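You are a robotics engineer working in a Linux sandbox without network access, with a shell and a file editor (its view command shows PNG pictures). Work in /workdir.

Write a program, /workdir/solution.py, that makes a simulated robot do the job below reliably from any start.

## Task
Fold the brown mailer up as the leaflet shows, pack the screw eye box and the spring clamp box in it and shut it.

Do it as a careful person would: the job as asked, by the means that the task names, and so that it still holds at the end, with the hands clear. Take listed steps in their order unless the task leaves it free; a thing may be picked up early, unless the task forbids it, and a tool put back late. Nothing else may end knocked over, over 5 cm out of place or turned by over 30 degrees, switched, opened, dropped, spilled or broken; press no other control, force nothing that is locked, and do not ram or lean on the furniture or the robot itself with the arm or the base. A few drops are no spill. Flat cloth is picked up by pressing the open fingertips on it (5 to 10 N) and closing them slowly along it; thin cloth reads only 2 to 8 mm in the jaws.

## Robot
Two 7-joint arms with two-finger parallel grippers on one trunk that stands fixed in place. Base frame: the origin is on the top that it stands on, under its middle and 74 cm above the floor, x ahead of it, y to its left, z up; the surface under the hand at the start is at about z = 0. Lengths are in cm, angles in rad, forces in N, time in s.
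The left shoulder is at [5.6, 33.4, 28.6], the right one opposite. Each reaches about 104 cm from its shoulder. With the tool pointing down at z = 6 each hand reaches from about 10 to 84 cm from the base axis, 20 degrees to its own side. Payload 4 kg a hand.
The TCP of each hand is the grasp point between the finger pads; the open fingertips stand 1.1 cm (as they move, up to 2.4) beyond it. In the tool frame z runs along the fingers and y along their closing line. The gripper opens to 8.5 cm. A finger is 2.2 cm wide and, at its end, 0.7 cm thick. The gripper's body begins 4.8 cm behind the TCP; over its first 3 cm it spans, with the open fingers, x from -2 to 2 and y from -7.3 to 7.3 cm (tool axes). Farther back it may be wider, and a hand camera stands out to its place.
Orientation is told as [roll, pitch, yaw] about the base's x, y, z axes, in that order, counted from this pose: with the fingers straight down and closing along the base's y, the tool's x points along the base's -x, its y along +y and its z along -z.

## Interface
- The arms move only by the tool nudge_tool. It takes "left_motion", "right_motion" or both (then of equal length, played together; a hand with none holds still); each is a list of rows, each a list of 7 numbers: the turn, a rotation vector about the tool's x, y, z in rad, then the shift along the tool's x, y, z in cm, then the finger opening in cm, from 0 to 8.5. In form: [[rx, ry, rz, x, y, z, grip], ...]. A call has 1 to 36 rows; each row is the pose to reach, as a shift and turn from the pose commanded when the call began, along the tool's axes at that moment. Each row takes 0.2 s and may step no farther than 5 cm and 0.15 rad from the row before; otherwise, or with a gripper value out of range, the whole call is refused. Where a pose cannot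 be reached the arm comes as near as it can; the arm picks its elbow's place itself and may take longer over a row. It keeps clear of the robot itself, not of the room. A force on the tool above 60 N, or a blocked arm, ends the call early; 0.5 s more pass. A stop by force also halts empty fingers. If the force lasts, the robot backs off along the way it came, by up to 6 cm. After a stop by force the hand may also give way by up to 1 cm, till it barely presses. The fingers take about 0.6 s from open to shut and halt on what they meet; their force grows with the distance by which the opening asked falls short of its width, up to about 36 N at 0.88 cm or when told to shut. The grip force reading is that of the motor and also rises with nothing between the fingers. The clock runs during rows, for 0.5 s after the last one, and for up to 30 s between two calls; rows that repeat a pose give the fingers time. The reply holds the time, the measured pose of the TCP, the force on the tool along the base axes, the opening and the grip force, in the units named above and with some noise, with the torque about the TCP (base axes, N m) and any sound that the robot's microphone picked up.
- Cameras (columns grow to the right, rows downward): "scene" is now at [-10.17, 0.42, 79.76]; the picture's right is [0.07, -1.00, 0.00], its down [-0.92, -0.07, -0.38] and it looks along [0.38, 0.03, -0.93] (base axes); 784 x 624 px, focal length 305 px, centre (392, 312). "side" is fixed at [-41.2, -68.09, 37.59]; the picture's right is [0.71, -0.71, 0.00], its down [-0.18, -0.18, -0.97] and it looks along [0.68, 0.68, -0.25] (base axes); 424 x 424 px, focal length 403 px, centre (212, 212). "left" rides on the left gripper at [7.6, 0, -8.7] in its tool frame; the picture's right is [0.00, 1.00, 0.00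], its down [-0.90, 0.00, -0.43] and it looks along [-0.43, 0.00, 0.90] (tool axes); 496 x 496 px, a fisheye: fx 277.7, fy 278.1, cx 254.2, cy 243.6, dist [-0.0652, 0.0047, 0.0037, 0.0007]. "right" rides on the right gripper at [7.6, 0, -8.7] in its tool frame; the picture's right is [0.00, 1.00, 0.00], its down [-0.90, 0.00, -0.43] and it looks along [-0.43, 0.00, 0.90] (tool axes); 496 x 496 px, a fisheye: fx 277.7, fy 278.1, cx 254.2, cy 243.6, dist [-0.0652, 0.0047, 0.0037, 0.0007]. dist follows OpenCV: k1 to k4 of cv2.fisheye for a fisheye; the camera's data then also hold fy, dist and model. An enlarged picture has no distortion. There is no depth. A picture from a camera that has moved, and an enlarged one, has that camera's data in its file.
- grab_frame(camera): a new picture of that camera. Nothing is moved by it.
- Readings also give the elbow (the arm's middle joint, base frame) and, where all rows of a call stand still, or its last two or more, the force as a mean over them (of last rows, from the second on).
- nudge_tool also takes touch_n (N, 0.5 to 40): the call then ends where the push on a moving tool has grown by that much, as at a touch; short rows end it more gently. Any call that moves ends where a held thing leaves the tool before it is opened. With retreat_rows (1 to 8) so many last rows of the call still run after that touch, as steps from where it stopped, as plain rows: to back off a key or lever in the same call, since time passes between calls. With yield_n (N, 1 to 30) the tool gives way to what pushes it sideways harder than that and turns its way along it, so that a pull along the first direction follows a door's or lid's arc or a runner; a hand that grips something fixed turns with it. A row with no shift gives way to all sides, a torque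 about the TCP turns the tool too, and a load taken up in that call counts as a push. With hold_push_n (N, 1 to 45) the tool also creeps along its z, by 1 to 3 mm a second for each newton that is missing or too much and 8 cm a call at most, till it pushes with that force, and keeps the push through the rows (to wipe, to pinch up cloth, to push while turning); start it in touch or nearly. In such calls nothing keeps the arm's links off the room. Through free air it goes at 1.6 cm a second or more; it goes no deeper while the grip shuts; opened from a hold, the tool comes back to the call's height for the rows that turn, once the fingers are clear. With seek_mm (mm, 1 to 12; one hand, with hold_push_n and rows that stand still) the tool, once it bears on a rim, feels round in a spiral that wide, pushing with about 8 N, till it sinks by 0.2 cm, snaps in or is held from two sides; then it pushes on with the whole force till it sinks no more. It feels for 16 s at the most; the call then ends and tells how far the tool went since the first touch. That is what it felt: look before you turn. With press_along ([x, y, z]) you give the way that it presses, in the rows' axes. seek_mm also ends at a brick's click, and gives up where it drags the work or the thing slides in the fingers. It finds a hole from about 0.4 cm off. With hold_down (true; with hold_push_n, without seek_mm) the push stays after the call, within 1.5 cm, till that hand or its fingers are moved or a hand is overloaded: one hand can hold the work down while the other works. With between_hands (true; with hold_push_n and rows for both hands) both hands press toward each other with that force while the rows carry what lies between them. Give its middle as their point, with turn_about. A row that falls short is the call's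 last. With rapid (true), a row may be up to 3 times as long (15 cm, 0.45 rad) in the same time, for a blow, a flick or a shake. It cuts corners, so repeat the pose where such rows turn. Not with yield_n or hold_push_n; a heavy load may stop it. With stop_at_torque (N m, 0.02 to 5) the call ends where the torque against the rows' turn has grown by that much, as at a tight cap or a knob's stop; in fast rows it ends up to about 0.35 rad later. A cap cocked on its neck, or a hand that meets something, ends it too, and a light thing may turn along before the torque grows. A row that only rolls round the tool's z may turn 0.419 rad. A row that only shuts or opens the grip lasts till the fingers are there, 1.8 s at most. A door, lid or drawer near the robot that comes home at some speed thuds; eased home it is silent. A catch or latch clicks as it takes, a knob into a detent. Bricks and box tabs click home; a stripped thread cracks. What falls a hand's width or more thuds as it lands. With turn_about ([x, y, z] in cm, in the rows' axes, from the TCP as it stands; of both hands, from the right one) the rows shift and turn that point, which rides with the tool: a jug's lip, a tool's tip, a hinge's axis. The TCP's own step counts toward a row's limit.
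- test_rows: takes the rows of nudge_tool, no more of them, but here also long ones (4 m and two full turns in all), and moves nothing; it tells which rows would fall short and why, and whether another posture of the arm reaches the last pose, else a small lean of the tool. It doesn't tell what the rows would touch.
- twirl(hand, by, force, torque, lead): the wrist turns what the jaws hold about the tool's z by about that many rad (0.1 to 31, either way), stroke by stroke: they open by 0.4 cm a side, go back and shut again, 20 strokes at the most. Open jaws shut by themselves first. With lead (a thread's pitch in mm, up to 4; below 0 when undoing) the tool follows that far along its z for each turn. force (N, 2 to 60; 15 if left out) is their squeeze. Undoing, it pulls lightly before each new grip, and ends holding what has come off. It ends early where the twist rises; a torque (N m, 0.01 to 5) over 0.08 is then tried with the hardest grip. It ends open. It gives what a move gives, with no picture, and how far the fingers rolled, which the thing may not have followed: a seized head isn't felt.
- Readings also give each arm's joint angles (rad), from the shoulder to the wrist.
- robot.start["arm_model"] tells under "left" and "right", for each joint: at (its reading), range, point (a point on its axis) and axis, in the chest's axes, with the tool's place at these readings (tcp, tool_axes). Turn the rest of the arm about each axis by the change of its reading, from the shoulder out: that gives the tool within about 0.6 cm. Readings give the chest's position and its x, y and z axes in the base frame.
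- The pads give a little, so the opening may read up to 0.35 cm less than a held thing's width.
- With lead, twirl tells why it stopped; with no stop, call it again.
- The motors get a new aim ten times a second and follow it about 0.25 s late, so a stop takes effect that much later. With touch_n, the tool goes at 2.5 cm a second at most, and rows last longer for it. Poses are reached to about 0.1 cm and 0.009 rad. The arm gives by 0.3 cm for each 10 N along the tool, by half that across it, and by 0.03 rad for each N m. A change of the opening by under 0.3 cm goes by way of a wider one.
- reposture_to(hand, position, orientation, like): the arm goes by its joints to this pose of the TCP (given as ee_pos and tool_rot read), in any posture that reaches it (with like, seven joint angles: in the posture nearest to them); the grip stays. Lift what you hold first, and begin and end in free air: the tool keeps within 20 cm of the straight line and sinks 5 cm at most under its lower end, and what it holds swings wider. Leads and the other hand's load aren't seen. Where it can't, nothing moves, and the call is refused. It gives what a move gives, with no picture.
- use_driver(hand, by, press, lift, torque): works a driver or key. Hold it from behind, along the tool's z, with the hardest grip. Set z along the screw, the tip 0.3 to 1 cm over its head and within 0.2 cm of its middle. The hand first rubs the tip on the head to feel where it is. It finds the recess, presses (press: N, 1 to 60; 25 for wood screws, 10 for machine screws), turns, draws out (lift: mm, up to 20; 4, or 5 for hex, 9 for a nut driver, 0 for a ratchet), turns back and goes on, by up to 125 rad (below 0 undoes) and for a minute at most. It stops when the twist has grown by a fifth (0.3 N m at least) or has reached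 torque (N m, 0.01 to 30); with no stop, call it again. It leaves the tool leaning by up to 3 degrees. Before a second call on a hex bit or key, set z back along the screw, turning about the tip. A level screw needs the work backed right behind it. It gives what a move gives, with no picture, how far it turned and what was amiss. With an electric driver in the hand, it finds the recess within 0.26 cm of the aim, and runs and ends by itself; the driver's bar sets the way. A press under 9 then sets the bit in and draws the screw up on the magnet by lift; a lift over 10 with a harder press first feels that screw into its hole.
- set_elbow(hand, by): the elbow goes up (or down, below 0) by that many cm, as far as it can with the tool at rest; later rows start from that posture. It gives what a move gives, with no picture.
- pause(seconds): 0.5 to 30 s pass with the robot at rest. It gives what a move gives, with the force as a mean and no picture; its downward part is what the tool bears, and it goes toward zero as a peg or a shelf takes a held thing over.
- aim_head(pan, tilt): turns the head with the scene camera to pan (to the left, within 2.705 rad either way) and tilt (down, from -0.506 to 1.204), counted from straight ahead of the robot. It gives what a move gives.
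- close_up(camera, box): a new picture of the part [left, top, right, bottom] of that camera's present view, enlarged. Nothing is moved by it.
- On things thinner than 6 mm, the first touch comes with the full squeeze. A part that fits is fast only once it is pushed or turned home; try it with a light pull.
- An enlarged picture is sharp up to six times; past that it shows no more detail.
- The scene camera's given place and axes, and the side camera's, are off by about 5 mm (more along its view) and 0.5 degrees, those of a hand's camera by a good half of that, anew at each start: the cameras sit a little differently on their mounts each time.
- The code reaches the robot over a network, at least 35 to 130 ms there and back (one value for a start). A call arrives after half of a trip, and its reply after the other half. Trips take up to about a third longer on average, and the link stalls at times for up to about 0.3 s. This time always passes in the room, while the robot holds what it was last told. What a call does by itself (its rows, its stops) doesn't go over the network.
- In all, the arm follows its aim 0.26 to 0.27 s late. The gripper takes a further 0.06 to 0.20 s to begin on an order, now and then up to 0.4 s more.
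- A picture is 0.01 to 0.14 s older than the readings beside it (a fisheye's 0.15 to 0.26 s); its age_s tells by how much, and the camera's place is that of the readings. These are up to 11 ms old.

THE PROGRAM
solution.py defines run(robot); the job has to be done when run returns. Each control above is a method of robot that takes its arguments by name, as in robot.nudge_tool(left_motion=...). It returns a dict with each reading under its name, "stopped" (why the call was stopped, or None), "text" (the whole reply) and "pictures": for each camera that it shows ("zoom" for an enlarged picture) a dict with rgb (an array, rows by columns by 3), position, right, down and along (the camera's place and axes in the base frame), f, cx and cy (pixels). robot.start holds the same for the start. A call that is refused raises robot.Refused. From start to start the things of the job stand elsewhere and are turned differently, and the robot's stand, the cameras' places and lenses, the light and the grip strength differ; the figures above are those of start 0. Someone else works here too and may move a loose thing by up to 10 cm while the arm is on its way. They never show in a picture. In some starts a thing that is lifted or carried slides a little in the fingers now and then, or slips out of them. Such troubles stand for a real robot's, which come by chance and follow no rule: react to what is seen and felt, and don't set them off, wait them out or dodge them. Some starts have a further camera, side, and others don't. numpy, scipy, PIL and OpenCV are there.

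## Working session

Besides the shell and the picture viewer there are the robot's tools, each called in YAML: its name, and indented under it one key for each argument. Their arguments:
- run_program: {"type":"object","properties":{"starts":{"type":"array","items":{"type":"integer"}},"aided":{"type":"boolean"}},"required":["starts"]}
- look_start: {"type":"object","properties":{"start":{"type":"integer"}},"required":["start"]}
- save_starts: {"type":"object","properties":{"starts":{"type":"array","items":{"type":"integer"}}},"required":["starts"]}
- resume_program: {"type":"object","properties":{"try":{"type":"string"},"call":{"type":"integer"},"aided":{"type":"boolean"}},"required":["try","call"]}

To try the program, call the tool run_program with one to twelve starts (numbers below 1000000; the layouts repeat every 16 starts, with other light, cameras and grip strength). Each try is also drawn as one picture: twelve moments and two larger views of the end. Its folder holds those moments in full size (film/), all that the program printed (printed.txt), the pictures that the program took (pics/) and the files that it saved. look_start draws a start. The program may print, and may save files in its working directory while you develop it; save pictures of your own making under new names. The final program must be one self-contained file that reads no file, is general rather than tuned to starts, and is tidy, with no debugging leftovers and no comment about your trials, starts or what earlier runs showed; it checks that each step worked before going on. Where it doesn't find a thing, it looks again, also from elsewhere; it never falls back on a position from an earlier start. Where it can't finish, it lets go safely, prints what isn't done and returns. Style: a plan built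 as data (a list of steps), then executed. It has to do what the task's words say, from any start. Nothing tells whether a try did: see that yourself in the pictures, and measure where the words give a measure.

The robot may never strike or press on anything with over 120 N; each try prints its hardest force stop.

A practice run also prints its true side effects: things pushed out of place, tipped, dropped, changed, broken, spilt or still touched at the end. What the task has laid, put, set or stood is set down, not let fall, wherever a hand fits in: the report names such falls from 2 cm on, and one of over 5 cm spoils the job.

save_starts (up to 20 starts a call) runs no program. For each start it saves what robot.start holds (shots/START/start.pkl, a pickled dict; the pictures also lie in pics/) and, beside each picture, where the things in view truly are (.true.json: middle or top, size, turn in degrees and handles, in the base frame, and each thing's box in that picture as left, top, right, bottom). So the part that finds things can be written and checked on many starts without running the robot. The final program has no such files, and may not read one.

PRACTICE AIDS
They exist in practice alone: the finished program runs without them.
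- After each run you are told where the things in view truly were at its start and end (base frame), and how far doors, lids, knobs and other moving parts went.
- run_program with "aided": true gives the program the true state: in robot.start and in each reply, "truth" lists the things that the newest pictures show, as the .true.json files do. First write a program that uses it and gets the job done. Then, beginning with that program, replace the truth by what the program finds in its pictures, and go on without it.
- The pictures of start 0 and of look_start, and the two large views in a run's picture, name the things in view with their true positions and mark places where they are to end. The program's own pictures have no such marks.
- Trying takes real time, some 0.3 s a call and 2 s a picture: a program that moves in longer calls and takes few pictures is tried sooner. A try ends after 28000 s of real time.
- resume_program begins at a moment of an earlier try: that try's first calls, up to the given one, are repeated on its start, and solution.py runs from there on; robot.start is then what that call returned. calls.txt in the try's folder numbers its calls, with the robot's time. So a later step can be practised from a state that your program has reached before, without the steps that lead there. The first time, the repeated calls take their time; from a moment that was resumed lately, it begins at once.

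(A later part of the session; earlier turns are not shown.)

```bash
cd /workdir && cat src/c_arm.py src/d_stages.py
```

```text
# ---------------------------------------------------------------- the arms

HANDS = ("left", "right")
OTHER = {"left": "right", "right": "left"}
SHOULDER = {"left": vec(6, 33, 28.6), "right": vec(6, -33, 28.6)}
UPPER_ARM, FOREARM, WRIST_TO_TCP = 42.1, 31.4, 31.0

# A hand's stance: the point between its fingertips, its tool axes and its opening.
Stance = namedtuple("Stance", "tip axes grip")


def finger_reach(grip):
    """How far the fingertips stand beyond the TCP."""
    return np.sqrt(5.75 ** 2 - (grip / 2 - 0.57) ** 2) - 3.32


def tool(camera, out=0, back=0):
    """Fingers down, the camera toward this heading, the wrist leaning toward +u and +v."""
    return rx(-back) @ ry(out) @ rz(camera) @ np.diag([1.0, -1, -1])


def stance(tip, axes, grip=0):
    return Stance(np.array(tip, float), axes, float(grip))


def shifted(s, by=(0, 0, 0), draw=0, grip=None):
    return Stance(s.tip + by - draw * s.axes[:, 2], s.axes, s.grip if grip is None else grip)


def swung(s, rotation, about):
    return Stance(about + rotation @ (s.tip - about), rotation @ s.axes, s.grip)


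def mirrored(s, side=-1):
    return Stance(s.tip * [side, 1, 1], s.axes * np.outer([side, 1, 1], [1, side, 1]), s.grip)


def placed(s, pose):
    """A stance in a thing's frame, seen from the robot, for one pose of the thing or for many."""
    return Stance(to_world(pose, s.tip[None])[..., 0, :], rz(pose[..., 2]) @ s.axes, s.grip)


def hand_balls(grip):
    """Balls round a hand: x, y in the tool's axes, height above the fingertips, radius."""
    finger = [(0, grip / 2 + 0.4, 1.2, 1.2), (0, grip / 2 + 0.6, 3.6, 1.4), (0, grip / 3 + 2.4, 6.4, 1.9),
              (0, grip / 7 + 4.6, 9.3, 1.8), (5, 2, 17.5, 2.9)]
    body = [(0, 0, 11, 3.6), (0, 0, 15, 4.1), (0, 0, 20, 4.8), (0, 0, 26.5, 5), (-3.7, 0, 12.5, 2.2), (8, 0, 12.2, 2.5)]
    return np.array(finger + [(x, -y, h, r) for x, y, h, r in finger] + body)


class Posture:
    """An arm with its elbow up, for one stance of its hand or for many."""

    def __init__(self, hand, s, elbow=None):
        self.stance, shoulder = s, SHOULDER[hand]
        along = s.axes[..., 2]
        self.wrist = s.tip - along * (WRIST_TO_TCP + finger_reach(s.grip))
        span, line = norm(self.wrist - shoulder), unit(self.wrist - shoulder)
        across = unit(np.cross(UP, line))
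        near = np.clip((span ** 2 + UPPER_ARM ** 2 - FOREARM ** 2) / (2 * span), 0, UPPER_ARM)[..., None]
        if elbow is None:
            elbow = shoulder + line * near + np.cross(line, across) * np.sqrt(UPPER_ARM ** 2 - near ** 2)
        forearm = unit(self.wrist - elbow)
        straight, aside, inward = dot(forearm, along), dot(across, along), dot(np.cross(across, forearm), along)
        flat = across - (forearm + along) * (aside / np.maximum(1 + straight, 0.05))[..., None]
        twist = np.arctan2(dot(flat, s.axes[..., 0]), -dot(flat, s.axes[..., 1]))
        roll = np.arctan2(np.clip(aside, -0.25, 0.25) - aside, abs(inward) + 0.05) * np.tanh(8 * inward + 1)
        self.last_joint = wrap(np.degrees(twist - roll))
        bend = np.degrees(np.arccos(np.clip(straight, -1, 1)))
        self.slack = np.min([span - 24.6, 71.5 - span, (112 - bend) / 3, (168 - abs(self.last_joint)) / 7,
                             (150 - abs(heading(line))) / 7, norm((self.wrist - shoulder)[..., :2]) - 9], 0)
        self.elbow = elbow
        self.limbs = np.stack([s.tip - along * 19, s.tip - along * 26] + list(np.linspace(self.wrist, elbow, 5))
                              + list(np.linspace(elbow, shoulder, 5)[1:3]), -2)
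        self.limb_radii = vec(4.6, 4.6, 5, 5.5, 5.8, 6.5, 7.8, 7.5, 7)

    def balls(self):
        hand = hand_balls(self.stance.grip)
        middles = self.stance.tip[..., None, :] + (hand[:, :3] * [1, 1, -1]) @ np.swapaxes(self.stance.axes, -1, -2)
        return np.concatenate([middles, self.limbs[..., 2:, :]], -2), np.r_[hand[:, 3], self.limb_radii[2:] + 0.4]

    def room_slack(self, room):
        """The least margin, in about cm, to the ends of the joints and to the room."""
        middles, radii = self.balls()
        return np.minimum(self.slack, (room.gap(middles) - radii).min(-1) - 0.5)


def ball_gap(a, a_radii, b, b_radii):
    return (norm(a[..., :, None, :] - b[..., None, :, :]) - a_radii[:, None] - b_radii).min((-1, -2))


# ---------------------------------------------------------------- the job as steps
#
# A stage is written for a "work" hand on the mailer's +u side and a "hold" hand on its -u side.
# cast() mirrors it where needed and gives the two roles to the left and the right hand.

Step = namedtuple("Step", "action paths options")
Stage = namedtuple("Stage", "steps folds sweep held_before held_after")
Task = namedtuple("Task", "rank name stage choices")


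def step(action, work=(), hold=(), **options):
    paths = {"work": work, "hold": hold}
    return Step(action, {role: [p] if isinstance(p, Stance) else p for role, p in paths.items() if p}, options)


def cast(steps, work_hand, side=1):
    hands = {"work": work_hand, "hold": OTHER[work_hand]}
    return [Step(action, {hands[role]: [mirrored(s, side) for s in path] for role, path in paths.items()}, options)
            for action, paths, options in steps]


def above(s, z):
    return shifted(s, UP * (z - s.tip[2]))


def opened(s, grip):
    return shifted(s, grip=grip)


def card_points(*states):
    """Points on the card as its creases go through these states."""
    between = [{name: a.get(name, 0) * (1 - t) + b[name] * t for name in b}
               for a, b in zip(states, states[1:]) for t in (0.2, 0.45, 0.7)]
    points = np.vstack([Shape(MAILER, folds).cloud for folds in (*states, *between)])
    points = points[np.argsort(-norm(points))]
    return points[np.unique(np.rint(points / 3), axis=0, return_index=True)[1]]


def rolled_points(points, side, pivot, angle):
    about = vec(-side * pivot, 0, 0)
    return about + (points - about) @ ry(side * angle)


def wall_grip(high=False):
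    """The pinch on the front wall by which the mailer is held and carried; high, it clears the contents."""
    return stance((-5.5, -5.4, 3 if high else 1.4), tool(180))


def rolled_grip(pivot, angle):
    return swung(wall_grip(), ry(-angle), vec(-pivot, 0, 0))


def take_wall(high, angle):
    """The closing fingers follow the wall from this angle to upright."""
    def astride(a, play):
        low, top = grip.tip[2] * cos(a), 5.4 * cos(a)
        return shifted(grip, (0, -(low + top) / 2, grip.tip[2] * (sin(a) - 1)), grip=top - low + play)

    grip = wall_grip(high)
    wide = shifted(astride(angle, 0), (0, -1.5 + 2 * cos(angle), 0), grip=7.5)
    closing = [astride(a, 0.3) for a in np.arange(angle, 90, 8)]
    return [step("reach", hold=above(wide, 9)),
            step("look"),
            step("move", hold=[above(wide, 9), wide, astride(angle, 2), *closing] + [shifted(grip, 0.3 * UP)] * 3 + [grip]),
            step("take", hold=grip)]


def leave_wall(high):
    grip = wall_grip(high)
    wide = shifted(grip, (0, -1.5, 0), grip=5)
    return [step("move", hold=[opened(grip, 1.3)] * 4 + [wide, above(wide, 9)]), step("leave")]


def front_wall(folds, side, lean):
    """One stroke pries the wall's edge off the table by friction, a second gets under it."""
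    def pad(angle, radius, lift=0.0, u=-2.5, tilt=6):
        edge = vec(u, -5.4 - radius * cos(angle), lift + radius * sin(angle))
        return stance(edge + rx(tilt) @ vec(0, 1.75, 0), tool(180, 0, -tilt), 3.5)

    floor, grip = stance((1.8, 3, CARD + 1.1 * sin(lean)), tool(0, lean), 6.5), wall_grip()
    steps = [
        step("reach", work=above(floor, 4), hold=pad(0, 6.3, 4)),
        step("look"),
        step("move", work=above(floor, 1.5), hold=pad(0, 6.3, 0.8)),
        step("press", work=floor, push=(0, -6, -37)),
        step("press", hold=pad(0, 6.1), push=(0, 0, -2.5)),
        step("find_edge", hold=pad(0, 5.3), push=(0, 13.5, -3)),
        step("move", hold=[pad(a, 5.3 + 0.3 * sin(a)) for a in range(4, 45, 4)], pace=1, bearing=True),
        step("move", hold=[pad(35, 5), pad(25, 6.5), pad(0, 6.3, 0.8, tilt=12), pad(0, 6.3, 0.2, -5.5, 17)]
             + [pad(a, 4.6, -1.1, -5.5, 17) for a in range(15, 86, 10)], pace=1.5),
        step("move", hold=[shifted(grip, (0, 0.6, 0), grip=3), opened(grip, 1.2), grip, grip], pace=1.5),
        step("move", work=above(floor, 9)),
        step("take", hold=grip),
    ]
    return Stage(steps, {**folds, "front": 48}, card_points(folds, {**folds, "front": 90}), False, True)


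def back_wall(folds, side):
    """The blank is rolled till a wing stands clear; lifted by that wing, floor and back wall rise in turn."""
    def pad(floor, wall, depth=1.8, push=0.2):
        slope = floor + wall
        lean, grip = np.interp(slope, [45, 80], [18, 4]), np.interp(slope, [20, 60], [8.5, 5])
        edge = vec(10.2, -5.4 - push, 0.15) + rx(floor) @ vec(0, 10.8, 0) + rx(slope) @ vec(0, 14.8, 0)
        return stance(edge - rx(-lean) @ vec(0, grip / 2, depth), tool(0, 0, lean), grip)

    near = pad(7, 0, push=-1.5)
    steps = [
        step("reach", work=above(near, 9)),
        step("look"),
        step("move", work=above(near, 9), hold=rolled_grip(14, 9)),
        step("move", work=[near, pad(7, 0)], pace=1.5),
        step("move", work=[pad(12, 0), pad(18, 0)], hold=[rolled_grip(14, 5), wall_grip()], pace=2),
        step("move", work=[pad(25, 0), pad(32, 3), pad(38, 6, 2, 0.1)]
             + [pad(43, a, 2.2, 0) for a in (13, 20, 28, 36, 44, 52)], pace=2),
        step("wait", seconds=1.5),
        step("move", work=[pad(43, 35, 2.2, 0), pad(30, 27, 2, -0.5), pad(15, 22, 2, -1), pad(0, 20, 1.5, -2),
                           above(pad(0, 20, 1.5, -2), 14)], pace=3),
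    ]
    lifted = [vec(0, -5.4, 0) + (card_points({**folds, "front": 90 + a, "back": a}) + [0, 5.4, 0]) @ rx(-a)
              for a in (12, 28, 45)]
    sweep = np.vstack(lifted + [rolled_points(card_points(folds), side, 14, 9)])
    after = {**folds, "front": 79, "back": 9, "floor": 7, "lid": 1, ("wing", 1): 1, ("wing", -1): 1}
    return Stage(steps, after, sweep, True, True)


def creases(folds, side):
    """Both walls are pressed far over, so that they spring back to upright and no farther."""
    def behind(wall, angle, radius, u=3.0, lean=0):
        v = 5.4 + radius * cos(angle) + 0.15 * sin(angle) + np.interp(angle, [90, 135], [1.25, 0.65])
        return stance((u, wall * v, 0.15 + radius * sin(angle) - 0.15 * cos(angle) + 1.1 * sin(lean)), tool(0, lean))

    def under_flap(angle, gap=0.0):
        """The fingers lie aslant under the flap's side edge, close to the lid."""
        edge = vec(7.7 + gap, 5.4, 0.15) + rx(angle) @ vec(0, np.interp(angle, [16, 50], [17.6, 16.3]), -0.15)
        return stance(edge + (0, 1.25 * sin(angle), 0) + ry(35) @ vec(1.1, 0, -2.4), tool(0, 35))

    far_side = stance((-19, 0, CARD + 0.1), tool(180, -7), 7.6)
    steps = [
        step("reach", work=above(under_flap(11.5, 2.5), 7), hold=above(far_side, 4)),
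        step("look"),
        step("move", work=under_flap(11.5, 2.5), hold=above(far_side, 1.3)),
        step("press", hold=far_side, push=(0, 0, -30)),
        step("move", work=[under_flap(11.5), under_flap(16, -0.2)], pace=1.2),
        step("move", work=[under_flap(a, -0.3) for a in range(24, 88, 9)]
             + [behind(1, a, 13.3, 6.8, 35) for a in (97, 108, 120)] + [behind(1, 128, 12.5, 5, 20)], pace=2),
        step("move", work=[behind(1, 132, 10), behind(1, 134, 6)], pace=2),
        step("move", work=[behind(1, a, 6) for a in (141, 148, 155, 161)], pace=0.4),
        step("move", work=behind(1, 165, 6), pace=0.04),
        step("wait", seconds=2.5),
        step("move", work=[behind(1, 134, 6), behind(1, 131, 12)]
             + [behind(1, a, 17.5) for a in (126, 112, 100, 88, 74)]
             + [stance((3, v, z), tool(0)) for v, z in ((12, 23), (-12.5, 23), (-12.5, 0.8), (-11, 1.6), (-9.2, 2.8))]
             + [behind(-1, a, np.interp(a, [90, 130], [3.5, 4.6])) for a in (90, 105, 120, 134)], pace=3.5),
        step("move", work=[behind(-1, a, 4.6) for a in (144, 154, 164)], pace=0.4),
        step("wait", seconds=2),
        step("move", work=[behind(-1, a, 4.4) for a in (130, 110, 90, 70)] + [stance((3, -9, 9), tool(0))], pace=3),
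        step("move", hold=above(far_side, 9)),
    ]
    ears_bent = {(ear, s): angle for ear, angle in (("front ear", -11), ("back ear", -27)) for s in (1, -1)}
    flat = {**folds, "floor": 0}
    sweep = card_points(flat, {**flat, "back": 90}, {**flat, "back": 160})
    return Stage(steps, {**flat, "front": 87, "back": 88, **ears_bent}, sweep, False, False)


def ears(folds, side):
    """The back ear is drawn round under the wing by an open finger, the front ear pushed by the shut ones.
    Each is then pinched where it should stand."""
    back = [stance(tip, tool(*angles), grip) for tip, angles, grip in (
        ((17.6, 7.8, 1.7), (30, 19, 6), 8.5), ((14.4, 6.9, 1.7), (32, 25, 6), 8.5), ((15.2, 4.6, 1.3), (30, 20, 6), 8.5),
        ((13.9, 1.3, 1.3), (10, 18, 4), 8), ((11.6, 0.4, 1.4), (-18, 18, -2), 6), ((9.6, 0.5, 1.6), (-50, 12, -11), 4.5),
        ((7.2, 1.4, 1.5), (-85, 7, -16), 4), ((5, 1.7, 1.3), (-90, 6, -17), 4), ((3.6, 3.05, 1.2), (-90, 6, -22), 4))]
    front = [stance((u, v, 2.4), tool(-90, 8)) for u, v in (
        (13.2, -9), (13.9, -6.6), (13.5, -4.6), (12.2, -2.8), (10.4, -1.4), (8.6, -1.2), (7.2, -1.9), (6.3, -2.95))]

    def feel_ear(v, lean, then):
        pinch = stance((9, v, 2.4), tool(-90, 4, lean))
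        return [step("move", work=[above(opened(pinch, 3.5), z) for z in (7, 2.4)] + [opened(pinch, 1), pinch, pinch], pace=3),
                step("feel", work=pinch, what="ear"),
                step("move", work=[opened(pinch, 2)] * 3 + [above(opened(pinch, 2), 7), *then])]

    steps = [
        step("reach", work=above(back[0], 8)),
        step("press", hold=wall_grip(), push=(0, 0, -13)),
        step("look"),
        step("move", work=[above(back[0], 8)] + back, pace=2),
        step("wait", seconds=1.5),
        step("move", work=[back[-2], back[-3], shifted(back[-3], (0, -1, 5.4))]),
        *feel_ear(1.7, -14, [above(front[0], 7), front[0]]),
        step("move", work=front[1:], pace=1.5),
        step("wait", seconds=1.5),
        step("move", work=[*front[:-5:-1], above(front[-4], 7)]),
        *feel_ear(-2, 0, []),
        step("move", work=above(front[-4], 9), hold=wall_grip()),
    ]
    after = {**folds, ("front ear", side): 87, ("back ear", side): 87}
    return Stage(steps, after, card_points(folds), True, True)


def side_wall(folds, side):
    """The back wall is pushed upright by its wing, lest its ear jam the roll. The mailer is then tipped
    to get under the side wall's edge, and that wall is raised, rolled in, pinched and pressed home."""
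    def ramp(u, z, lean=25, gap=0.0):
        axes = tool(-90, lean, -5)
        return stance(vec(u, -0.4, z) + 2.3 * axes[:, 2] + ry(lean) @ vec(1.25 + gap, 0, 0), axes)

    def raised(angle):
        edge = ry(-angle) @ vec(11.3, 0, -0.15)
        return ramp(9.3 + edge[0], 0.25 + edge[2], np.interp(angle, [30, 80], [25, 0]))

    def astride(inner, z, grip):
        return stance((inner + grip / 2, -0.9, z), tool(-90, 0, -7), grip)

    pivot = 9.4 if ("outer", -side) in folds else 20.6
    roll = np.degrees(np.arcsin(6 / (20.6 + pivot)))
    near, pinch, top = ramp(20.3, 5.4, gap=1.2), astride(8.95, 2.4, 0), stance((8.9, 0.5, 6.05), tool(-90, 0, -12))
    righting = [stance((u, v, 12), tool(-90, 10)) for u, v in ((16.5, 10), (11.8, 11.5), (11.8, 5.5), (11.8, 8), (17, 7.5))]
    steps = [
        step("reach", work=righting[0]),
        step("look"),
        step("move", work=righting + [shifted(near, (1, 0, 4))], pace=2),
        step("move", work=[shifted(near, (1, 0, 2)), near], hold=rolled_grip(pivot, roll), pace=2),
        step("move", work=ramp(20.3, 5.4)),
        step("move", work=[ramp(19.9, 5.5), raised(30)], hold=[rolled_grip(pivot, roll / 2), wall_grip()]),
        step("move", work=[raised(a) for a in (45, 60, 75, 90)], pace=2.5),
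        step("move", work=[astride(*row) for row in (
            (8.3, 9.2, 0), (6.3, 8.2, 0), (4.8, 6.7, 0), (5.2, 6.6, 5), (5.2, 4.8, 5), (5.2, 3.2, 4.6), (5.8, 2, 3.7),
            (7, 1, 2.5), (8, 0.9, 1.5), (8.6, 0.9, 0.7), (8.95, 0.9, 0), (8.95, 0.9, 0))], pace=2),
        step("move", work=[above(opened(pinch, 1.3), z) for z in (0.9, 0.9, 0.9, 2.4)] + [pinch] * 3, pace=1),
        step("move", work=[above(pinch, 1.2), above(opened(pinch, 1), 0.9), above(opened(pinch, 1), 0.8)], pace=0.25),
        step("move", work=[above(opened(pinch, 2.5), z) for z in (0.8, 0.8, 7.5)] + [above(top, 7.5), above(top, 6.8)]),
        step("press", work=top, push=(0, 0, -16)),
        step("move", work=above(top, 9)),
        step("listen", sound="click"),
    ]
    after = {**folds, ("outer", side): 90, ("top", side): 90, ("inner", side): 90}
    sweep = np.vstack([card_points(folds, {**folds, ("outer", side): 90}),
                       rolled_points(card_points(folds), side, pivot, roll)])
    return Stage(steps, after, sweep, True, True)


def box_grip(name, lean, end):
    """A grip across a small box, in its frame; the camera and the lean are toward this end."""
    offset = 1.4 if lean < 25 else 0
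    grip = stance((offset, 0, 0.35 + 1.1 * sin(lean)), tool(0, lean), BOXES[name][1] - 1)
    return swung(grip, rz(end), vec(0, 0, 0))


def pick_box(name, grip, height):
    width = BOXES[name][1]
    wide = opened(grip, width + 2.6)
    return [step("reach", work=above(wide, 7), frame=name),
            step("look", frame=name),
            step("move", work=[above(wide, 4), wide], frame=name, pace=2.5),
            step("move", work=[opened(grip, width + 0.6), grip, grip], frame=name),
            step("move", work=above(grip, height), frame=name, pace=2),
            step("take", work=grip, frame=name)]


def pack(folds, side, name, u, lean):
    """The two boxes lie side by side, each from the front wall to the back wall."""
    down = shifted(placed(box_grip(name, lean, 0), vec(u, 0.2, -90)), CARD * UP)
    over, free = shifted(down, (0, -0.2, 0)), opened(down, BOXES[name][1] + 0.6)
    steps = [
        step("reach", work=shifted(down, (0, -2.5, 8))),
        step("look"),
        step("move", work=[shifted(over, 7 * UP), shifted(over, 2 * UP), shifted(down, 0.1 * UP)], pace=1.2),
        step("leave"),
        step("move", work=[free] * 3 + [shifted(free, (0, -0.5, 8))], pace=2),
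    ]
    return Stage(steps, folds, card_points(folds), False, False)


LID_HINGE = vec(0, 5.4, 5.65)


def on_lid(s, lid):
    """A stance given from the hinge of the upright lid, with the lid tilted forward."""
    return shifted(swung(s, rx(lid), vec(0, 0, 0)), LID_HINGE)


def flap(folds, side):
    """The flap is pinched from the side and turned; it keeps enough spring to hold the lid shut."""
    def pinch(angle, grip=0.0, draw=0):
        s = swung(stance((4, 0, 12.7), tool(0, 55), grip), rx(angle), vec(0, 0, 10.4))
        return shifted(on_lid(s, 0), draw=draw)

    steps = [
        step("reach", work=pinch(0, 6, 7)),
        step("look"),
        step("move", work=[pinch(0, 6, 7), pinch(0, 6), pinch(0, 2), pinch(0), pinch(0)]),
        step("feel", work=pinch(0), what="flap"),
        step("move", work=[pinch(a) for a in range(14, 113, 14)]),
        step("wait", seconds=1.5),
        step("move", work=[pinch(a) for a in range(98, -11, -27)] + [pinch(0, 3)] * 3 + [pinch(0, 3, 7)]),
    ]
    return Stage(steps, {**folds, "flap": 12}, card_points(folds), True, True)


def over_lid(lid, radius, gap=0.0):
    """The shut fingers bear on the lid, this far from its hinge."""
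    return stance(LID_HINGE + rx(lid) @ vec(-3.5, 0.15 + gap, radius) + [0, 1.1, 0.1], tool(-90, -14))


def wings(folds, side):
    """Both hands fold the wings in and tilt the lid, and one presses it down. The wings then hold it ajar."""
    def wing(angle, lid=0, grip=0.0, draw=0.0):
        s = swung(stance((10.8, 0, 5.8), tool(0), grip), rz(-angle), vec(8.2, 0, 0))
        return shifted(on_lid(s, lid), draw=draw)

    def both(action, path, **options):
        return step(action, work=path, hold=[mirrored(s) for s in path], **options)

    drawn = wing(90, 42, 2.5, 4.2)
    away = [wing(90, 42, 2.5)] * 3 + [drawn, shifted(drawn, (4.5, 0, 0.5), grip=1)]
    steps = [
        both("reach", [wing(0, 0, 4.5, 6)]),
        step("look"),
        both("move", [wing(0, 0, 4.5, 6), wing(0, 0, 4.5), wing(0, 0, 1.5), wing(0), wing(0)]),
        both("feel", [wing(0)], what="wing"),
        both("move", [wing(a) for a in (15, 30, 45, 60, 75, 93)]
             + [wing(93, 10), wing(93, 20), wing(92, 31), wing(90, 42)]),
        step("move", hold=[mirrored(s) for s in away]
             + [stance((-13, 2, 14), tool(-90, -5)), over_lid(42, 7.5, 2), over_lid(42, 7.5)], pace=3),
        step("move", work=away + [stance((12, -9, 16.5), tool(-90, 8))], pace=3),
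        step("move", hold=[over_lid(50, 7)] + [over_lid(lid, 6.6) for lid in (60, 73, 86)], pace=0.6),
        step("wait", seconds=1.5),
        step("move", hold=[over_lid(60, 6.6), over_lid(60, 5, 3)], pace=1.5),
    ]
    after = {**folds, "front": 90, "back": 90, "lid": 66, ("wing", 1): 90, ("wing", -1): 90}
    return Stage(steps, after, card_points(folds), False, False)


def flap_edge(folds):
    rotation, shift = panel_frames(folds)["flap"]
    return rotation @ vec(0, 26, CARD / 2) + shift


def shut(folds, side):
    """One hand backs the mailer while the other pushes the flap's edge in over the front wall.
    That hand then bears on the wall, and the flap slides down its fingers as the lid is pressed."""
    def guide(v, z, back=-4):
        """The shut fingers, with their rear face at v."""
        return stance((2.8, v - 1.1, z + 0.2), tool(-90, 14, back))

    def backstop(gap, z=3.2):
        return stance((-0.5, 6.6 + gap, z), tool(-90, -14, 4), 8.5)

    _, v, z = edge = flap_edge(folds)
    steps = [
        step("reach", work=guide(v - 3, z + 3, 10), hold=backstop(1.5, 9)),
        step("look"),
        step("move", hold=[backstop(1.5), backstop(0)], pace=1.5),
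        step("meet_flap", work=[guide(v - 3, z - 1.4, 10), guide(v - 0.3, z - 1.7, 10), guide(-7.7, z - 2.9, 7),
                                guide(-6.9, 6.2, 3), guide(-4.6, 6)], edge=edge, shares=(1, 1, 0.6, 0, 0)),
        step("press", work=guide(-4.6, 5.55), push=(0, 4, -18)),
        step("move", hold=[backstop(1.5), backstop(1.5, 9), over_lid(42, 6.6, 2), over_lid(42, 6.6)], pace=2.5),
        step("move", hold=[over_lid(lid, 6.6) for lid in (55, 66, 77)], pace=0.6),
        step("move", work=[guide(-4.6, 6.3), guide(-6.5, 7), guide(-7, 11)], pace=1.5),
        step("move", hold=over_lid(88, 6.6), pace=0.5),
        step("press", hold=over_lid(90, 6.6), push=(0, 0, -12)),
        step("wait", seconds=1.5),
        step("move", hold=over_lid(90, 6.6, 5), pace=1.5),
    ]
    return Stage(steps, {**folds, "lid": 90, "flap": 90}, card_points(folds), False, False)


def choices(**options):
    return [dict(zip(options, values)) for values in itertools.product(*options.values())]


# Tasks of equal rank may be done in either order.
JOB = [
    Task(1, "raise the front wall", front_wall, choices(side=(1, -1), lean=(6, 22))),
    Task(2, "raise the back wall", back_wall, choices(side=(1, -1))),
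    Task(3, "crease both walls", creases, choices(side=(1, -1))),
    Task(4, "fold in the right ears", ears, choices(side=[1])),
    Task(4, "fold in the left ears", ears, choices(side=[-1])),
    Task(5, "roll in the right wall", side_wall, choices(side=[1])),
    Task(5, "roll in the left wall", side_wall, choices(side=[-1])),
    Task(6, "pack the screw eye box", pack, choices(side=[1], name=["screw eye box"], u=[-2.7], lean=(5, 20))),
    Task(7, "pack the spring clamp box", pack, choices(side=[1], name=["spring clamp box"], u=[3.3], lean=(5, 20))),
    Task(8, "fold the flap", flap, choices(side=(1, -1))),
    Task(9, "tuck in the wings", wings, choices(side=(1, -1))),
    Task(10, "tuck in the flap and shut the lid", shut, choices(side=(1, -1))),
]
```

```bash
cd /workdir && cat src/e_planner.py src/f_motion.py
```

```text
# ---------------------------------------------------------------- planning

def penalty(slack):
    """The cost of a margin, counted in cells of carrying."""
    return np.where(slack <= -2, np.inf, 40 * np.exp(-np.clip(slack, -2, 20)))


def key_stances(steps):
    """The stances of both hands wherever one of them has moved on noticeably."""
    now = {}
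    for _, paths, _ in steps:
        for i in range(max(map(len, paths.values()), default=0)):
            moved = {hand: s for hand, path in paths.items() for s in path[i:i + 1] if hand not in now
                     or norm(s.tip - now[hand].tip) + 20 * abs(s.axes - now[hand].axes).max() > 4}
            if moved:
                now.update(moved)
                yield list(moved), dict(now)


def box_discs(pose):
    return to_world(pose, [(-2.3, 0, 0), (2.3, 0, 0)])


class Planner:
    """Chooses where the mailer lies for each stage, which hand does what, and how it gets there.

    A state is a cell of a grid of poses and a grasp: none, or the work hand and side of a held mailer.
    """
    GRASPS = [None] + list(itertools.product(HANDS, (1, -1)))
    CELL = vec(2, 2, 10)
    TAKE, LEAVE, START_CARRY, START_DRAG, DRAG, CLEAR_AWAY = 14, 4, 3, 25, 4, 30
    BOX_RADIUS = 4.2

    def __init__(self, room, poses, tasks):
        self.room, self.poses, self.tasks = room, dict(poses), tasks
        self.loose = [task.choices[0]["name"] for task in tasks if task.stage is pack]
        self.low = np.minimum(vec(4, -52, -180), poses[MAILER] // self.CELL * self.CELL) + poses[MAILER] % self.CELL
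        high = np.maximum(vec(52, 52, 180), poses[MAILER] + [1, 1, 0])
        axes = [np.arange(*span) for span in zip(self.low, high, self.CELL)]
        self.size = tuple(map(len, axes))
        self.grid = pose_grid(*axes)
        self.solved, self.holding = {}, {}

    def cell(self, poses):
        return np.ravel_multi_index(np.rint((poses - self.low) / self.CELL).astype(int).T, self.size, mode="wrap")

    def arm_cost(self, steps, poses, cost):
        """Adds the cost of the arms' margins in these steps, at each of the poses."""
        slack, twists = np.full((3, len(poses)), 20.0), np.zeros((2, len(poses)))
        alive = np.flatnonzero(cost < np.inf)
        for moved, stances in key_stances(steps):
            if not len(alive):
                break
            postures = {hand: Posture(hand, placed(s, poses[alive])) for hand, s in stances.items()}
            margins = {}
            for hand in moved:
                row, posture = HANDS.index(hand), postures[hand]
                wound_through = abs(posture.last_joint - twists[row, alive]) > 180
                margins[row], twists[row, alive] = posture.room_slack(self.room) - 99 * wound_through, posture.last_joint
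            if len(postures) == 2:
                a, b = postures.values()
                margins[2] = ball_gap(a.limbs, a.limb_radii, b.limbs, b.limb_radii) * 1.5 - 1.5
            for row, margin in margins.items():
                slack[row, alive] = np.minimum(slack[row, alive], margin)
            alive = alive[slack[:, alive].min(0) > -2]
        return cost + penalty(slack).sum(0)

    def card_cost(self, points, supports, cost):
        """Adds the cost of the card's margins: to the room, to the table's edge and to the loose boxes."""
        cost = cost + penalty(self.room.inset(to_world(self.grid, supports)).min(1))
        alive = np.flatnonzero(cost < np.inf)
        world = to_world(self.grid[alive], points)
        low = world[:, points[:, 2] < 2.5]
        cost[alive] += penalty(self.room.gap(world, card=True).min(1)) - np.minimum(self.room.inset(low).min(1), 0)
        for name in self.loose:
            gap = np.min([norm(low - disc).min(1) for disc in box_discs(self.poses[name])], 0)
            cost[alive] += (gap < self.BOX_RADIUS + 0.5) * self.CLEAR_AWAY / 3
        return cost

    def hold_costs(self, high):
        """For each grasp, the arm's cost of holding the wall and of taking or leaving it."""
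        if high not in self.holding:
            on_table = np.where(self.room.inset(self.grid * [1, 1, 0]) > 3, 0, np.inf)
            self.holding[high] = [np.array([self.arm_cost(cast(steps, *grasp), self.grid, on_table)
                                            for grasp in self.GRASPS[1:]])
                                  for steps in ([step("take", hold=wall_grip(high))], take_wall(high, 70))]
        return self.holding[high]

    def best_grip(self, name, hand, leans):
        """The cheapest grip on a loose box where it lies, and its cost."""
        grips = [box_grip(name, lean, end) for lean in leans for end in (0, 180)]
        costs = [self.arm_cost(cast(pick_box(name, grip, 9), hand), self.poses[name][None], vec(lean / 10))[0]
                 for grip, lean in zip(grips, np.repeat(leans, 2))]
        return min(costs), grips[np.argmin(costs)]

    def fetch_cost(self, hand, name, lean, **_):
        direct = self.best_grip(name, hand, [lean])[0] + penalty(norm(self.grid[:, :2] - self.poses[name][:2]) - 20)
        return direct, self.best_grip(name, hand, range(0, 50, 8))[0] + self.CLEAR_AWAY

    def solve(self, tasks, folds):
        """The cost to finish from every state, the ways to go on, and the costs of moving between states."""
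        key = tuple(task.name for task in tasks)
        if not tasks:
            return np.zeros((len(self.GRASPS), len(self.grid))), None, None, None
        if key in self.solved:
            return self.solved[key]
        floor = level(PANELS["floor"].outline, 0)
        lying = self.card_cost(card_points(folds), floor, np.zeros(len(self.grid)))
        value, ways = np.full((len(self.GRASPS), len(self.grid)), np.inf), []
        for task in (task for task in tasks if task.rank == tasks[0].rank):
            for choice, hand in itertools.product(task.choices, HANDS):
                stage = task.stage(folds, **choice)
                steps = cast(stage.steps, hand, choice["side"])
                holding = cast([step("take", hold=wall_grip(self.is_filled(tasks)))], hand, choice["side"]) * stage.held_before
                cost = self.arm_cost(holding + steps, self.grid, np.where(lying < np.inf, 0, np.inf))
                pressed = [path[0].tip for action, paths, _ in steps if action == "press" for path in paths.values()]
                cost = self.card_cost(stage.sweep, [*floor, *pressed], cost)
                if task.stage is pack:
                    cost += np.minimum(*self.fetch_cost(hand, **choice))
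                grasp = self.GRASPS.index((hand, choice["side"]))
                before, after = grasp * stage.held_before, grasp * stage.held_after
                cost += self.solve([other for other in tasks if other is not task], stage.folds)[0][after]
                value[before] = np.minimum(value[before], cost)
                ways.append((cost, before, after, task, choice, hand, stage._replace(steps=steps)))
        hold, regrip = self.hold_costs(self.is_filled(tasks))
        regrip = regrip + (0 if folds and folds.get("lid", 0) < 30 else np.inf)
        toll = lying / 4 + np.vstack([np.full(len(self.grid), np.inf if folds else self.DRAG), 1 + hold / 4])
        self.solved[key] = self.spread(value, toll, regrip), ways, toll, regrip
        return self.solved[key]

    @staticmethod
    def is_filled(tasks):
        return sum(task.stage is pack for task in tasks) < len(BOXES)

    def spread(self, value, toll, regrip):
        cross = ndimage.generate_binary_structure(3, 1)[None]
        while True:
            beside = ndimage.minimum_filter(np.pad(value.reshape(-1, *self.size), [(0, 0)] * 3 + [(1, 1)], "wrap"),
                                            footprint=cross, mode="nearest")[..., 1:-1]
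            better = np.minimum(value, beside.reshape(value.shape) + toll)
            better[0] = np.minimum(better[0], (better[1:] + regrip).min(0) + self.TAKE)
            better[1:] = np.minimum(better[1:], better[0] + regrip + self.LEAVE)
            if (better == value).all():
                return value
            value = better

    def straighten(self, path, toll):
        """Drops the corners of a path of poses where the straight line is no tighter."""
        line = np.linspace(path[0], path[-1], len(path))
        if len(path) < 4 or toll[self.cell(line)].sum() < 1.15 * toll[self.cell(np.array(path))].sum():
            return [path[-1]]
        corner = 1 + np.argmax(norm((path - line) / self.CELL)[1:-1])
        return self.straighten(path[:corner + 1], toll) + self.straighten(path[corner:], toll)

    def plan(self, folds):
        """The steps that finish the job."""
        tasks, pose, held = self.tasks, self.poses[MAILER], 0
        steps, path, swept, clearing = [], [pose], [], []
        if self.solve(tasks, folds)[0][held, self.cell(pose)] == np.inf:
            raise Trouble("the arms cannot work on the mailer where it lies")
        while tasks:
            value, ways, toll, regrip = self.solve(tasks, folds)
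            cell, high = self.cell(pose), self.is_filled(tasks)
            saved = 1e-6 if len(path) > 1 else self.START_CARRY if folds else self.START_DRAG
            moves = [(way[0][cell] - saved, "work", way) for way in ways if way[1] == held]
            moves += [(value[held, self.cell(pose + shift)] + toll[held, cell], "shift", shift)
                      for shift in (*np.diag(self.CELL), *np.diag(-self.CELL))]
            moves += [(value[0, cell] + regrip[held - 1, cell] + self.LEAVE, "regrip", 0)] if held else [
                (value[i + 1, cell] + cost + self.TAKE, "regrip", i + 1) for i, cost in enumerate(regrip[:, cell])]
            _, kind, detail = min(moves, key=lambda move: move[0])
            swept.append(to_world(pose, card_points(folds)))
            if kind == "shift":
                pose = pose + detail
                path.append(pose)
                continue
            if len(path) > 1:
                steps += self.transport(path, toll[held], self.GRASPS[held], high)
                path = [pose]
            if kind == "regrip":
                new = cast(leave_wall(high) if held else take_wall(high, folds["front"]), *self.GRASPS[held or detail])
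                steps += new if held else self.make_way(new, pose) + new
                held = detail
            else:
                _, _, held, task, choice, hand, stage = detail
                new = stage.steps
                if task.stage is pack:
                    clearing += self.clear_away(hand, choice, cell, np.vstack(swept))
                    name = choice["name"]
                    pick = cast(pick_box(name, self.best_grip(name, hand, [choice["lean"]])[1], 4), hand)
                    steps += self.make_way(new, pose, self.world_stances(pick, self.poses[name])) + pick
                steps += new + [step("finish", task=task, folds=stage.folds)]
                swept.append(to_world(pose, stage.sweep))
                tasks, folds = [other for other in tasks if other is not task], stage.folds
            swept += [Posture(hand, s).balls()[0] for hand, s in self.world_stances(new, pose)]
        return clearing + steps

    @staticmethod
    def world_stances(steps, pose):
        return [(hand, placed(stances[hand], pose)) for moved, stances in key_stances(steps) for hand in moved]

    def make_way(self, steps, pose, more=()):
        """Parks the hand that these steps leave idle."""
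        busy = [*more, *self.world_stances(steps, pose)]
        return [step("park", hand=OTHER[busy[0][0]], clear_of=[s for _, s in busy])]

    def transport(self, path, toll, grasp, high):
        corners = self.straighten(path, toll)
        if grasp is None:
            return [step("drag", goal=corner) for corner in corners]
        grips = [placed(mirrored(wall_grip(high), grasp[1]), pose) for pose in path]
        return [step("park", hand=grasp[0], clear_of=grips), step("carry", corners=[path[0], *corners])]

    def clear_away(self, hand, choice, cell, swept):
        """Steps that first set a box aside, if it lies in the mailer's way or cannot be packed from where it is."""
        name, swept = choice["name"], cKDTree(swept[swept[:, 2] < 4] * [1, 1, 0])
        direct, indirect = self.fetch_cost(hand, **choice)
        if direct[cell] <= indirect and swept.query(box_discs(self.poses[name]))[0].min() > self.BOX_RADIUS:
            return []
        grip, width = self.best_grip(name, hand, range(0, 50, 8))[1], BOXES[name][1]
        pick, spots = cast(pick_box(name, grip, 4), hand), self.grid * [1, 1, 0]
        cost = penalty(self.room.inset(spots) - 5) + penalty(self.room.gap(spots) - 6)
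        cost += penalty(swept.query(spots)[0] - 6) + penalty(norm(spots - spots[cell]) - 20)
        cost += norm(spots[:, :2] - self.poses[name][:2]) / 6 + abs(wrap(self.grid[:, 2] - self.poses[name][2])) / 60
        for other in set(self.loose) - {name}:
            cost += penalty(norm(spots[:, :2] - self.poses[other][:2]) - 13)
        cost = self.arm_cost(pick, self.grid, cost)
        cost = np.min([self.arm_cost(cast(pick_box(name, box_grip(name, choice["lean"], end), 9), hand), self.grid, cost)
                       for end in (0, 180)], 0)
        if cost.min() == np.inf:
            raise Trouble(f"there is no free place for the {name}")
        spot = self.grid[cost.argmin()]
        down = placed(grip, spot)
        put = cast([step("reach", work=above(down, 4), frame=None),
                    step("move", work=shifted(down, 0.1 * UP), frame=None, pace=1.5),
                    step("leave", at=spot),
                    step("move", work=[opened(down, width + 2)] * 3 + [above(opened(down, width + 2), 6)], frame=None)],
                   hand)
        way = self.make_way(put, vec(0, 0, 0), self.world_stances(pick, self.poses[name]))
        self.poses[name] = spot
        return way + pick + put


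# ---------------------------------------------------------------- moving

def tcp(s):
    return s.tip - s.axes[:, 2] * finger_reach(s.grip)


def turn_between(a, b):
    return Rotation.from_matrix(a.axes.T @ b.axes).as_rotvec(degrees=True)


def blend(a, b, t):
    return Stance(a.tip + (b.tip - a.tip) * t, a.axes @ turn(turn_between(a, b) * t), a.grip + (b.grip - a.grip) * t)


def to_polar(hand, s, twist_near):
    """A stance as the wrist's bearing and distance from the shoulder, the tip's height, the twist and the lean."""
    along = s.axes[:, 2]
    lean = unit(np.cross(along, UP)) * np.degrees(np.arccos(np.clip(-along[2], -1, 1)))
    wrist = (s.tip - along * WRIST_TO_TCP - SHOULDER[hand])[:2]
    twist = heading((turn(-lean) @ s.axes)[:, 0]) - heading(wrist)
    return vec(heading(wrist), norm(wrist), s.tip[2], twist_near + wrap(twist - twist_near), *lean[:2])


def from_polar(hand, polar, grip):
    bearing, distance, height, twist, lean_x, lean_y = polar.T
    axes = turn(np.stack([lean_x, lean_y, 0 * height], -1)) @ rz(bearing + twist) @ tool(0)
    tip = SHOULDER[hand] + (distance * rz(bearing)[..., 0].T).T + axes[..., 2] * WRIST_TO_TCP
    tip[..., 2] = height
    return Stance(tip, axes, grip)


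class Arms:
    """Moves the hands through stances given in the robot's frame."""

    def __init__(self, robot):
        self.robot, self.reply, self.heard = robot, robot.start, ""
        self.aim = {hand: self.measured(hand, np.clip(self.width(hand), 0, 8.5)) for hand in HANDS}

    def width(self, hand):
        return self.reply[hand + "_grip_width"]

    def force(self, hand):
        return vec(*self.reply[hand + "_ft_force"])

    def measured(self, hand, grip):
        axes = Rotation.from_euler("xyz", self.reply[hand + "_tool_rot"]).as_matrix() @ tool(180)
        return stance(self.reply[hand + "_ee_pos"] + axes[:, 2] * finger_reach(grip), axes, grip)

    def balls(self, hand):
        return Posture(hand, self.aim[hand], vec(*self.reply[hand + "_elbow"])).balls()

    def polar(self, hand):
        last_joint = np.degrees(self.reply[hand + "_joint angles"][6])
        return to_polar(hand, self.aim[hand], last_joint if hand == "right" else -last_joint)

    def settle(self, hand):
        """In free air, takes most of what the hand is off by as a steady error that later moves make up for."""
        now = self.measured(hand, self.aim[hand].grip)
        self.aim[hand] = shifted(now, np.clip(0.4 * (self.aim[hand].tip - now.tip), -0.12, 0.12))

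    def wait(self, seconds):
        self.reply = self.robot.pause(seconds=seconds)

    def play(self, paths, pace=4.0, swing=8.0):
        """Goes through the stances, both hands in step, by at most so many cm and degrees a row."""
        rows, last = [], self.aim
        for i in range(max(map(len, paths.values()))):
            goal = {hand: path[min(i, len(path) - 1)] for hand, path in paths.items()}
            count = int(max(max(norm(tcp(s) - tcp(last[hand])) / pace, norm(turn_between(last[hand], s)) / swing,
                                abs(s.grip - last[hand].grip) / 2.6) for hand, s in goal.items())) + 1
            rows += [{hand: blend(last[hand], s, k / count) for hand, s in goal.items()} for k in range(1, count + 1)]
            last = goal
        while rows:
            twists = [max(abs(turn_between(self.aim[hand], s)[2]) for hand, s in row.items()) for row in rows[:36]]
            count = np.searchsorted(np.maximum.accumulate(twists), 45)
            rows = rows[self.send(rows[:count], rapid=pace > 5 or swing > 8.5):]
            for hand in paths if twists[count - 1] > 10 else ():
                self.raise_elbow(hand)

    def send(self, rows, rapid):
        """Gives the number of rows that were played."""
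        motions = {hand + "_motion": [
            [*np.radians(turn_between(aim, row[hand])).tolist(), *((tcp(row[hand]) - tcp(aim)) @ aim.axes).tolist(),
             float(np.clip(row[hand].grip, 0, 8.5))] for row in rows] for hand, aim in self.aim.items() if hand in rows[0]}
        self.reply = self.robot.nudge_tool(**motions, rapid=rapid)
        text = self.reply["text"]
        self.heard += "".join(re.findall("heard: .*", text))
        self.aim.update(rows[-1])
        if not self.reply["stopped"] and "out of reach" not in text:
            return len(rows)
        stop = re.search(r"stopped in row (\d+)", text)
        played = min(int(stop[1]), len(rows)) if stop else len(rows)
        row, meant = rows[played - 1], {**self.aim, **rows[played - 1]}
        self.aim.update({hand: self.measured(hand, s.grip) for hand, s in (meant if stop else row).items()})
        if "left the tool" in text:
            self.play({hand: [s] for hand, s in meant.items()}, pace=1)
        elif self.reply["stopped"] or any(norm(self.aim[hand].tip - s.tip) > 1.5 for hand, s in row.items()):
            raise Trouble(f"an arm stopped short ({self.reply['stopped'] or 'out of reach'})")
        return played

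    def press(self, goals, push):
        """Leans on from these stances till each hand pushes with this force."""
        give, tolerance = 1 / vec(13, 13, 30), vec(1.8, 1.8, 1.2) + vec(0.02, 0.02, 0.08) * norm(push)
        leans = dict.fromkeys(goals, 0.65 * push * give)
        for _ in range(9):
            self.play({hand: [shifted(s, leans[hand])] * 3 for hand, s in goals.items()}, pace=0.7)
            lack = {hand: push + self.force(hand) for hand in goals}
            if all((abs(lack[hand]) < tolerance).all() for hand in goals):
                return
            for hand in goals:
                in_the_air = norm(self.force(hand)) < 1.5
                leans[hand] = leans[hand] + np.clip(lack[hand] * give + 0.12 * in_the_air * unit(push), -0.6, 0.6)
        raise Trouble("a hand found nothing to press on")

    def route(self, hand, goal, room, card, load=0.0):
        """The best of many ways through free air: its least margin beyond that of its ends, and its corners."""
        start, end = self.polar(hand), to_polar(hand, goal, Posture(hand, goal).last_joint)
        routes = []
        for height, distance in itertools.product((8, 15, 25, 33), (None, 27, 44)):
            corners = np.array([start, start, (start + end) / 2, end, end])
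            corners[1:4, 2] = np.maximum(corners[1:4, 2], height)
            corners[2, 1] = distance or corners[2, 1]
            routes.append(corners)
        routes, random = np.array(routes), np.random.default_rng(0)
        for spread in (1, 1, 1, 0.6, 0.6, 0.3, 0.3):
            samples = np.linspace(routes[:, :-1], routes[:, 1:], 10, axis=2)
            posture = Posture(hand, from_polar(hand, samples.reshape(-1, 6), max(goal.grip, self.aim[hand].grip)))
            middles, radii = posture.balls()
            in_room = posture.room_slack(room)
            slack = np.min([in_room, ball_gap(middles, radii, *self.balls(OTHER[hand])) + 1.5,
                            (card.query(middles, distance_upper_bound=14)[0] - radii).min(-1),
                            card.query(posture.stance.tip)[0] - load], 0).reshape(len(routes), -1)
            strides = norm(np.diff(middles.reshape(*slack.shape, -1, 3), axis=1)).max(-1)
            best = ((1 + 8 * np.exp(1.5 - slack[:, 1:] / 1.2)) * strides).sum(1).argmin()
            corners = routes[best]
            if slack[best].min() > min(4, *slack[best, [0, -1]]) - 0.3:
                break
            routes = np.array([corners] * 60)
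            routes[1:, 1:4, :4] += random.normal(0, spread * vec(12, 5, 6, 25), (59, 3, 4)) * (random.random((59, 3, 1)) < 0.6)
            routes[:, 1:4, 2] = np.maximum(routes[:, 1:4, 2], 8)
            routes[:, 1:4, 3] = np.clip(routes[:, 1:4, 3], *sorted((start[3], end[3])))
            routes[:, (1, 3), 3] = start[3], end[3]
        return slack[best].min() - min(slack[best, 0], in_room[-1], 0), corners

    def follow(self, hand, corners, grip, pace):
        """The wrist's twist would draw the elbow aside, so legs that twist go by the joints."""
        self.raise_elbow(hand)
        path = []
        if abs(corners[1] + corners[3] - 2 * corners[2]).max() < 1:
            corners = corners[[0, 1, 3, 4]]
        for i, (a, b) in enumerate(zip(corners, corners[1:])):
            opening = grip if i else self.aim[hand].grip
            if abs(b[3] - a[3]) > 25 or (i == len(corners) - 3 and self.elbow_drift(hand) > 6):
                self.play({hand: path + [from_polar(hand, a, opening)]}, pace, 17)
                for polar in np.linspace(a, b, int(max(abs(b - a) / [70, 18, 18, 400, 14, 14])) + 2)[1:]:
                    self.repose(hand, from_polar(hand, polar, opening))
                path = []
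            else:
                size = max(norm(from_polar(hand, b, 0).tip - from_polar(hand, a, 0).tip) / pace, abs(b - a).max() / 17)
                path += [from_polar(hand, polar, opening) for polar in np.linspace(a, b, int(1.1 * size + 1.99))[1:]]
        self.play({hand: path + [from_polar(hand, corners[-1], grip)]}, pace, 17)
        self.settle(hand)

    def elbow_drift(self, hand):
        return norm(self.reply[hand + "_elbow"] - Posture(hand, self.aim[hand]).elbow)

    def repose(self, hand, s):
        """Goes by the joints to the posture that has the elbow up."""
        posture, sign = Posture(hand, s), 1 if hand == "right" else -1
        bearing = heading(posture.wrist - SHOULDER[hand])
        links = np.diff([SHOULDER[hand], posture.elbow, posture.wrist, s.tip], axis=0) @ rz(bearing)
        upper, fore, last = np.degrees(np.unwrap(np.arctan2(links[:, 0], links[:, 2])))
        joints = np.radians([sign * bearing, upper, 0, fore - upper, 0, last - fore, sign * posture.last_joint])
        self.reply = self.robot.reposture_to(hand=hand, position=tcp(s).tolist(), like=joints.tolist(),
                                             orientation=Rotation.from_matrix(s.axes @ tool(180)).as_euler("xyz").tolist())
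        self.aim[hand] = self.measured(hand, s.grip) if self.reply["stopped"] else s
        if self.reply["stopped"]:
            raise Trouble(f"an arm stopped short ({self.reply['stopped']})")

    def raise_elbow(self, hand):
        if self.elbow_drift(hand) > 7:
            self.reply = self.robot.set_elbow(hand=hand, by=20)
            self.aim[hand] = self.measured(hand, self.aim[hand].grip)
```

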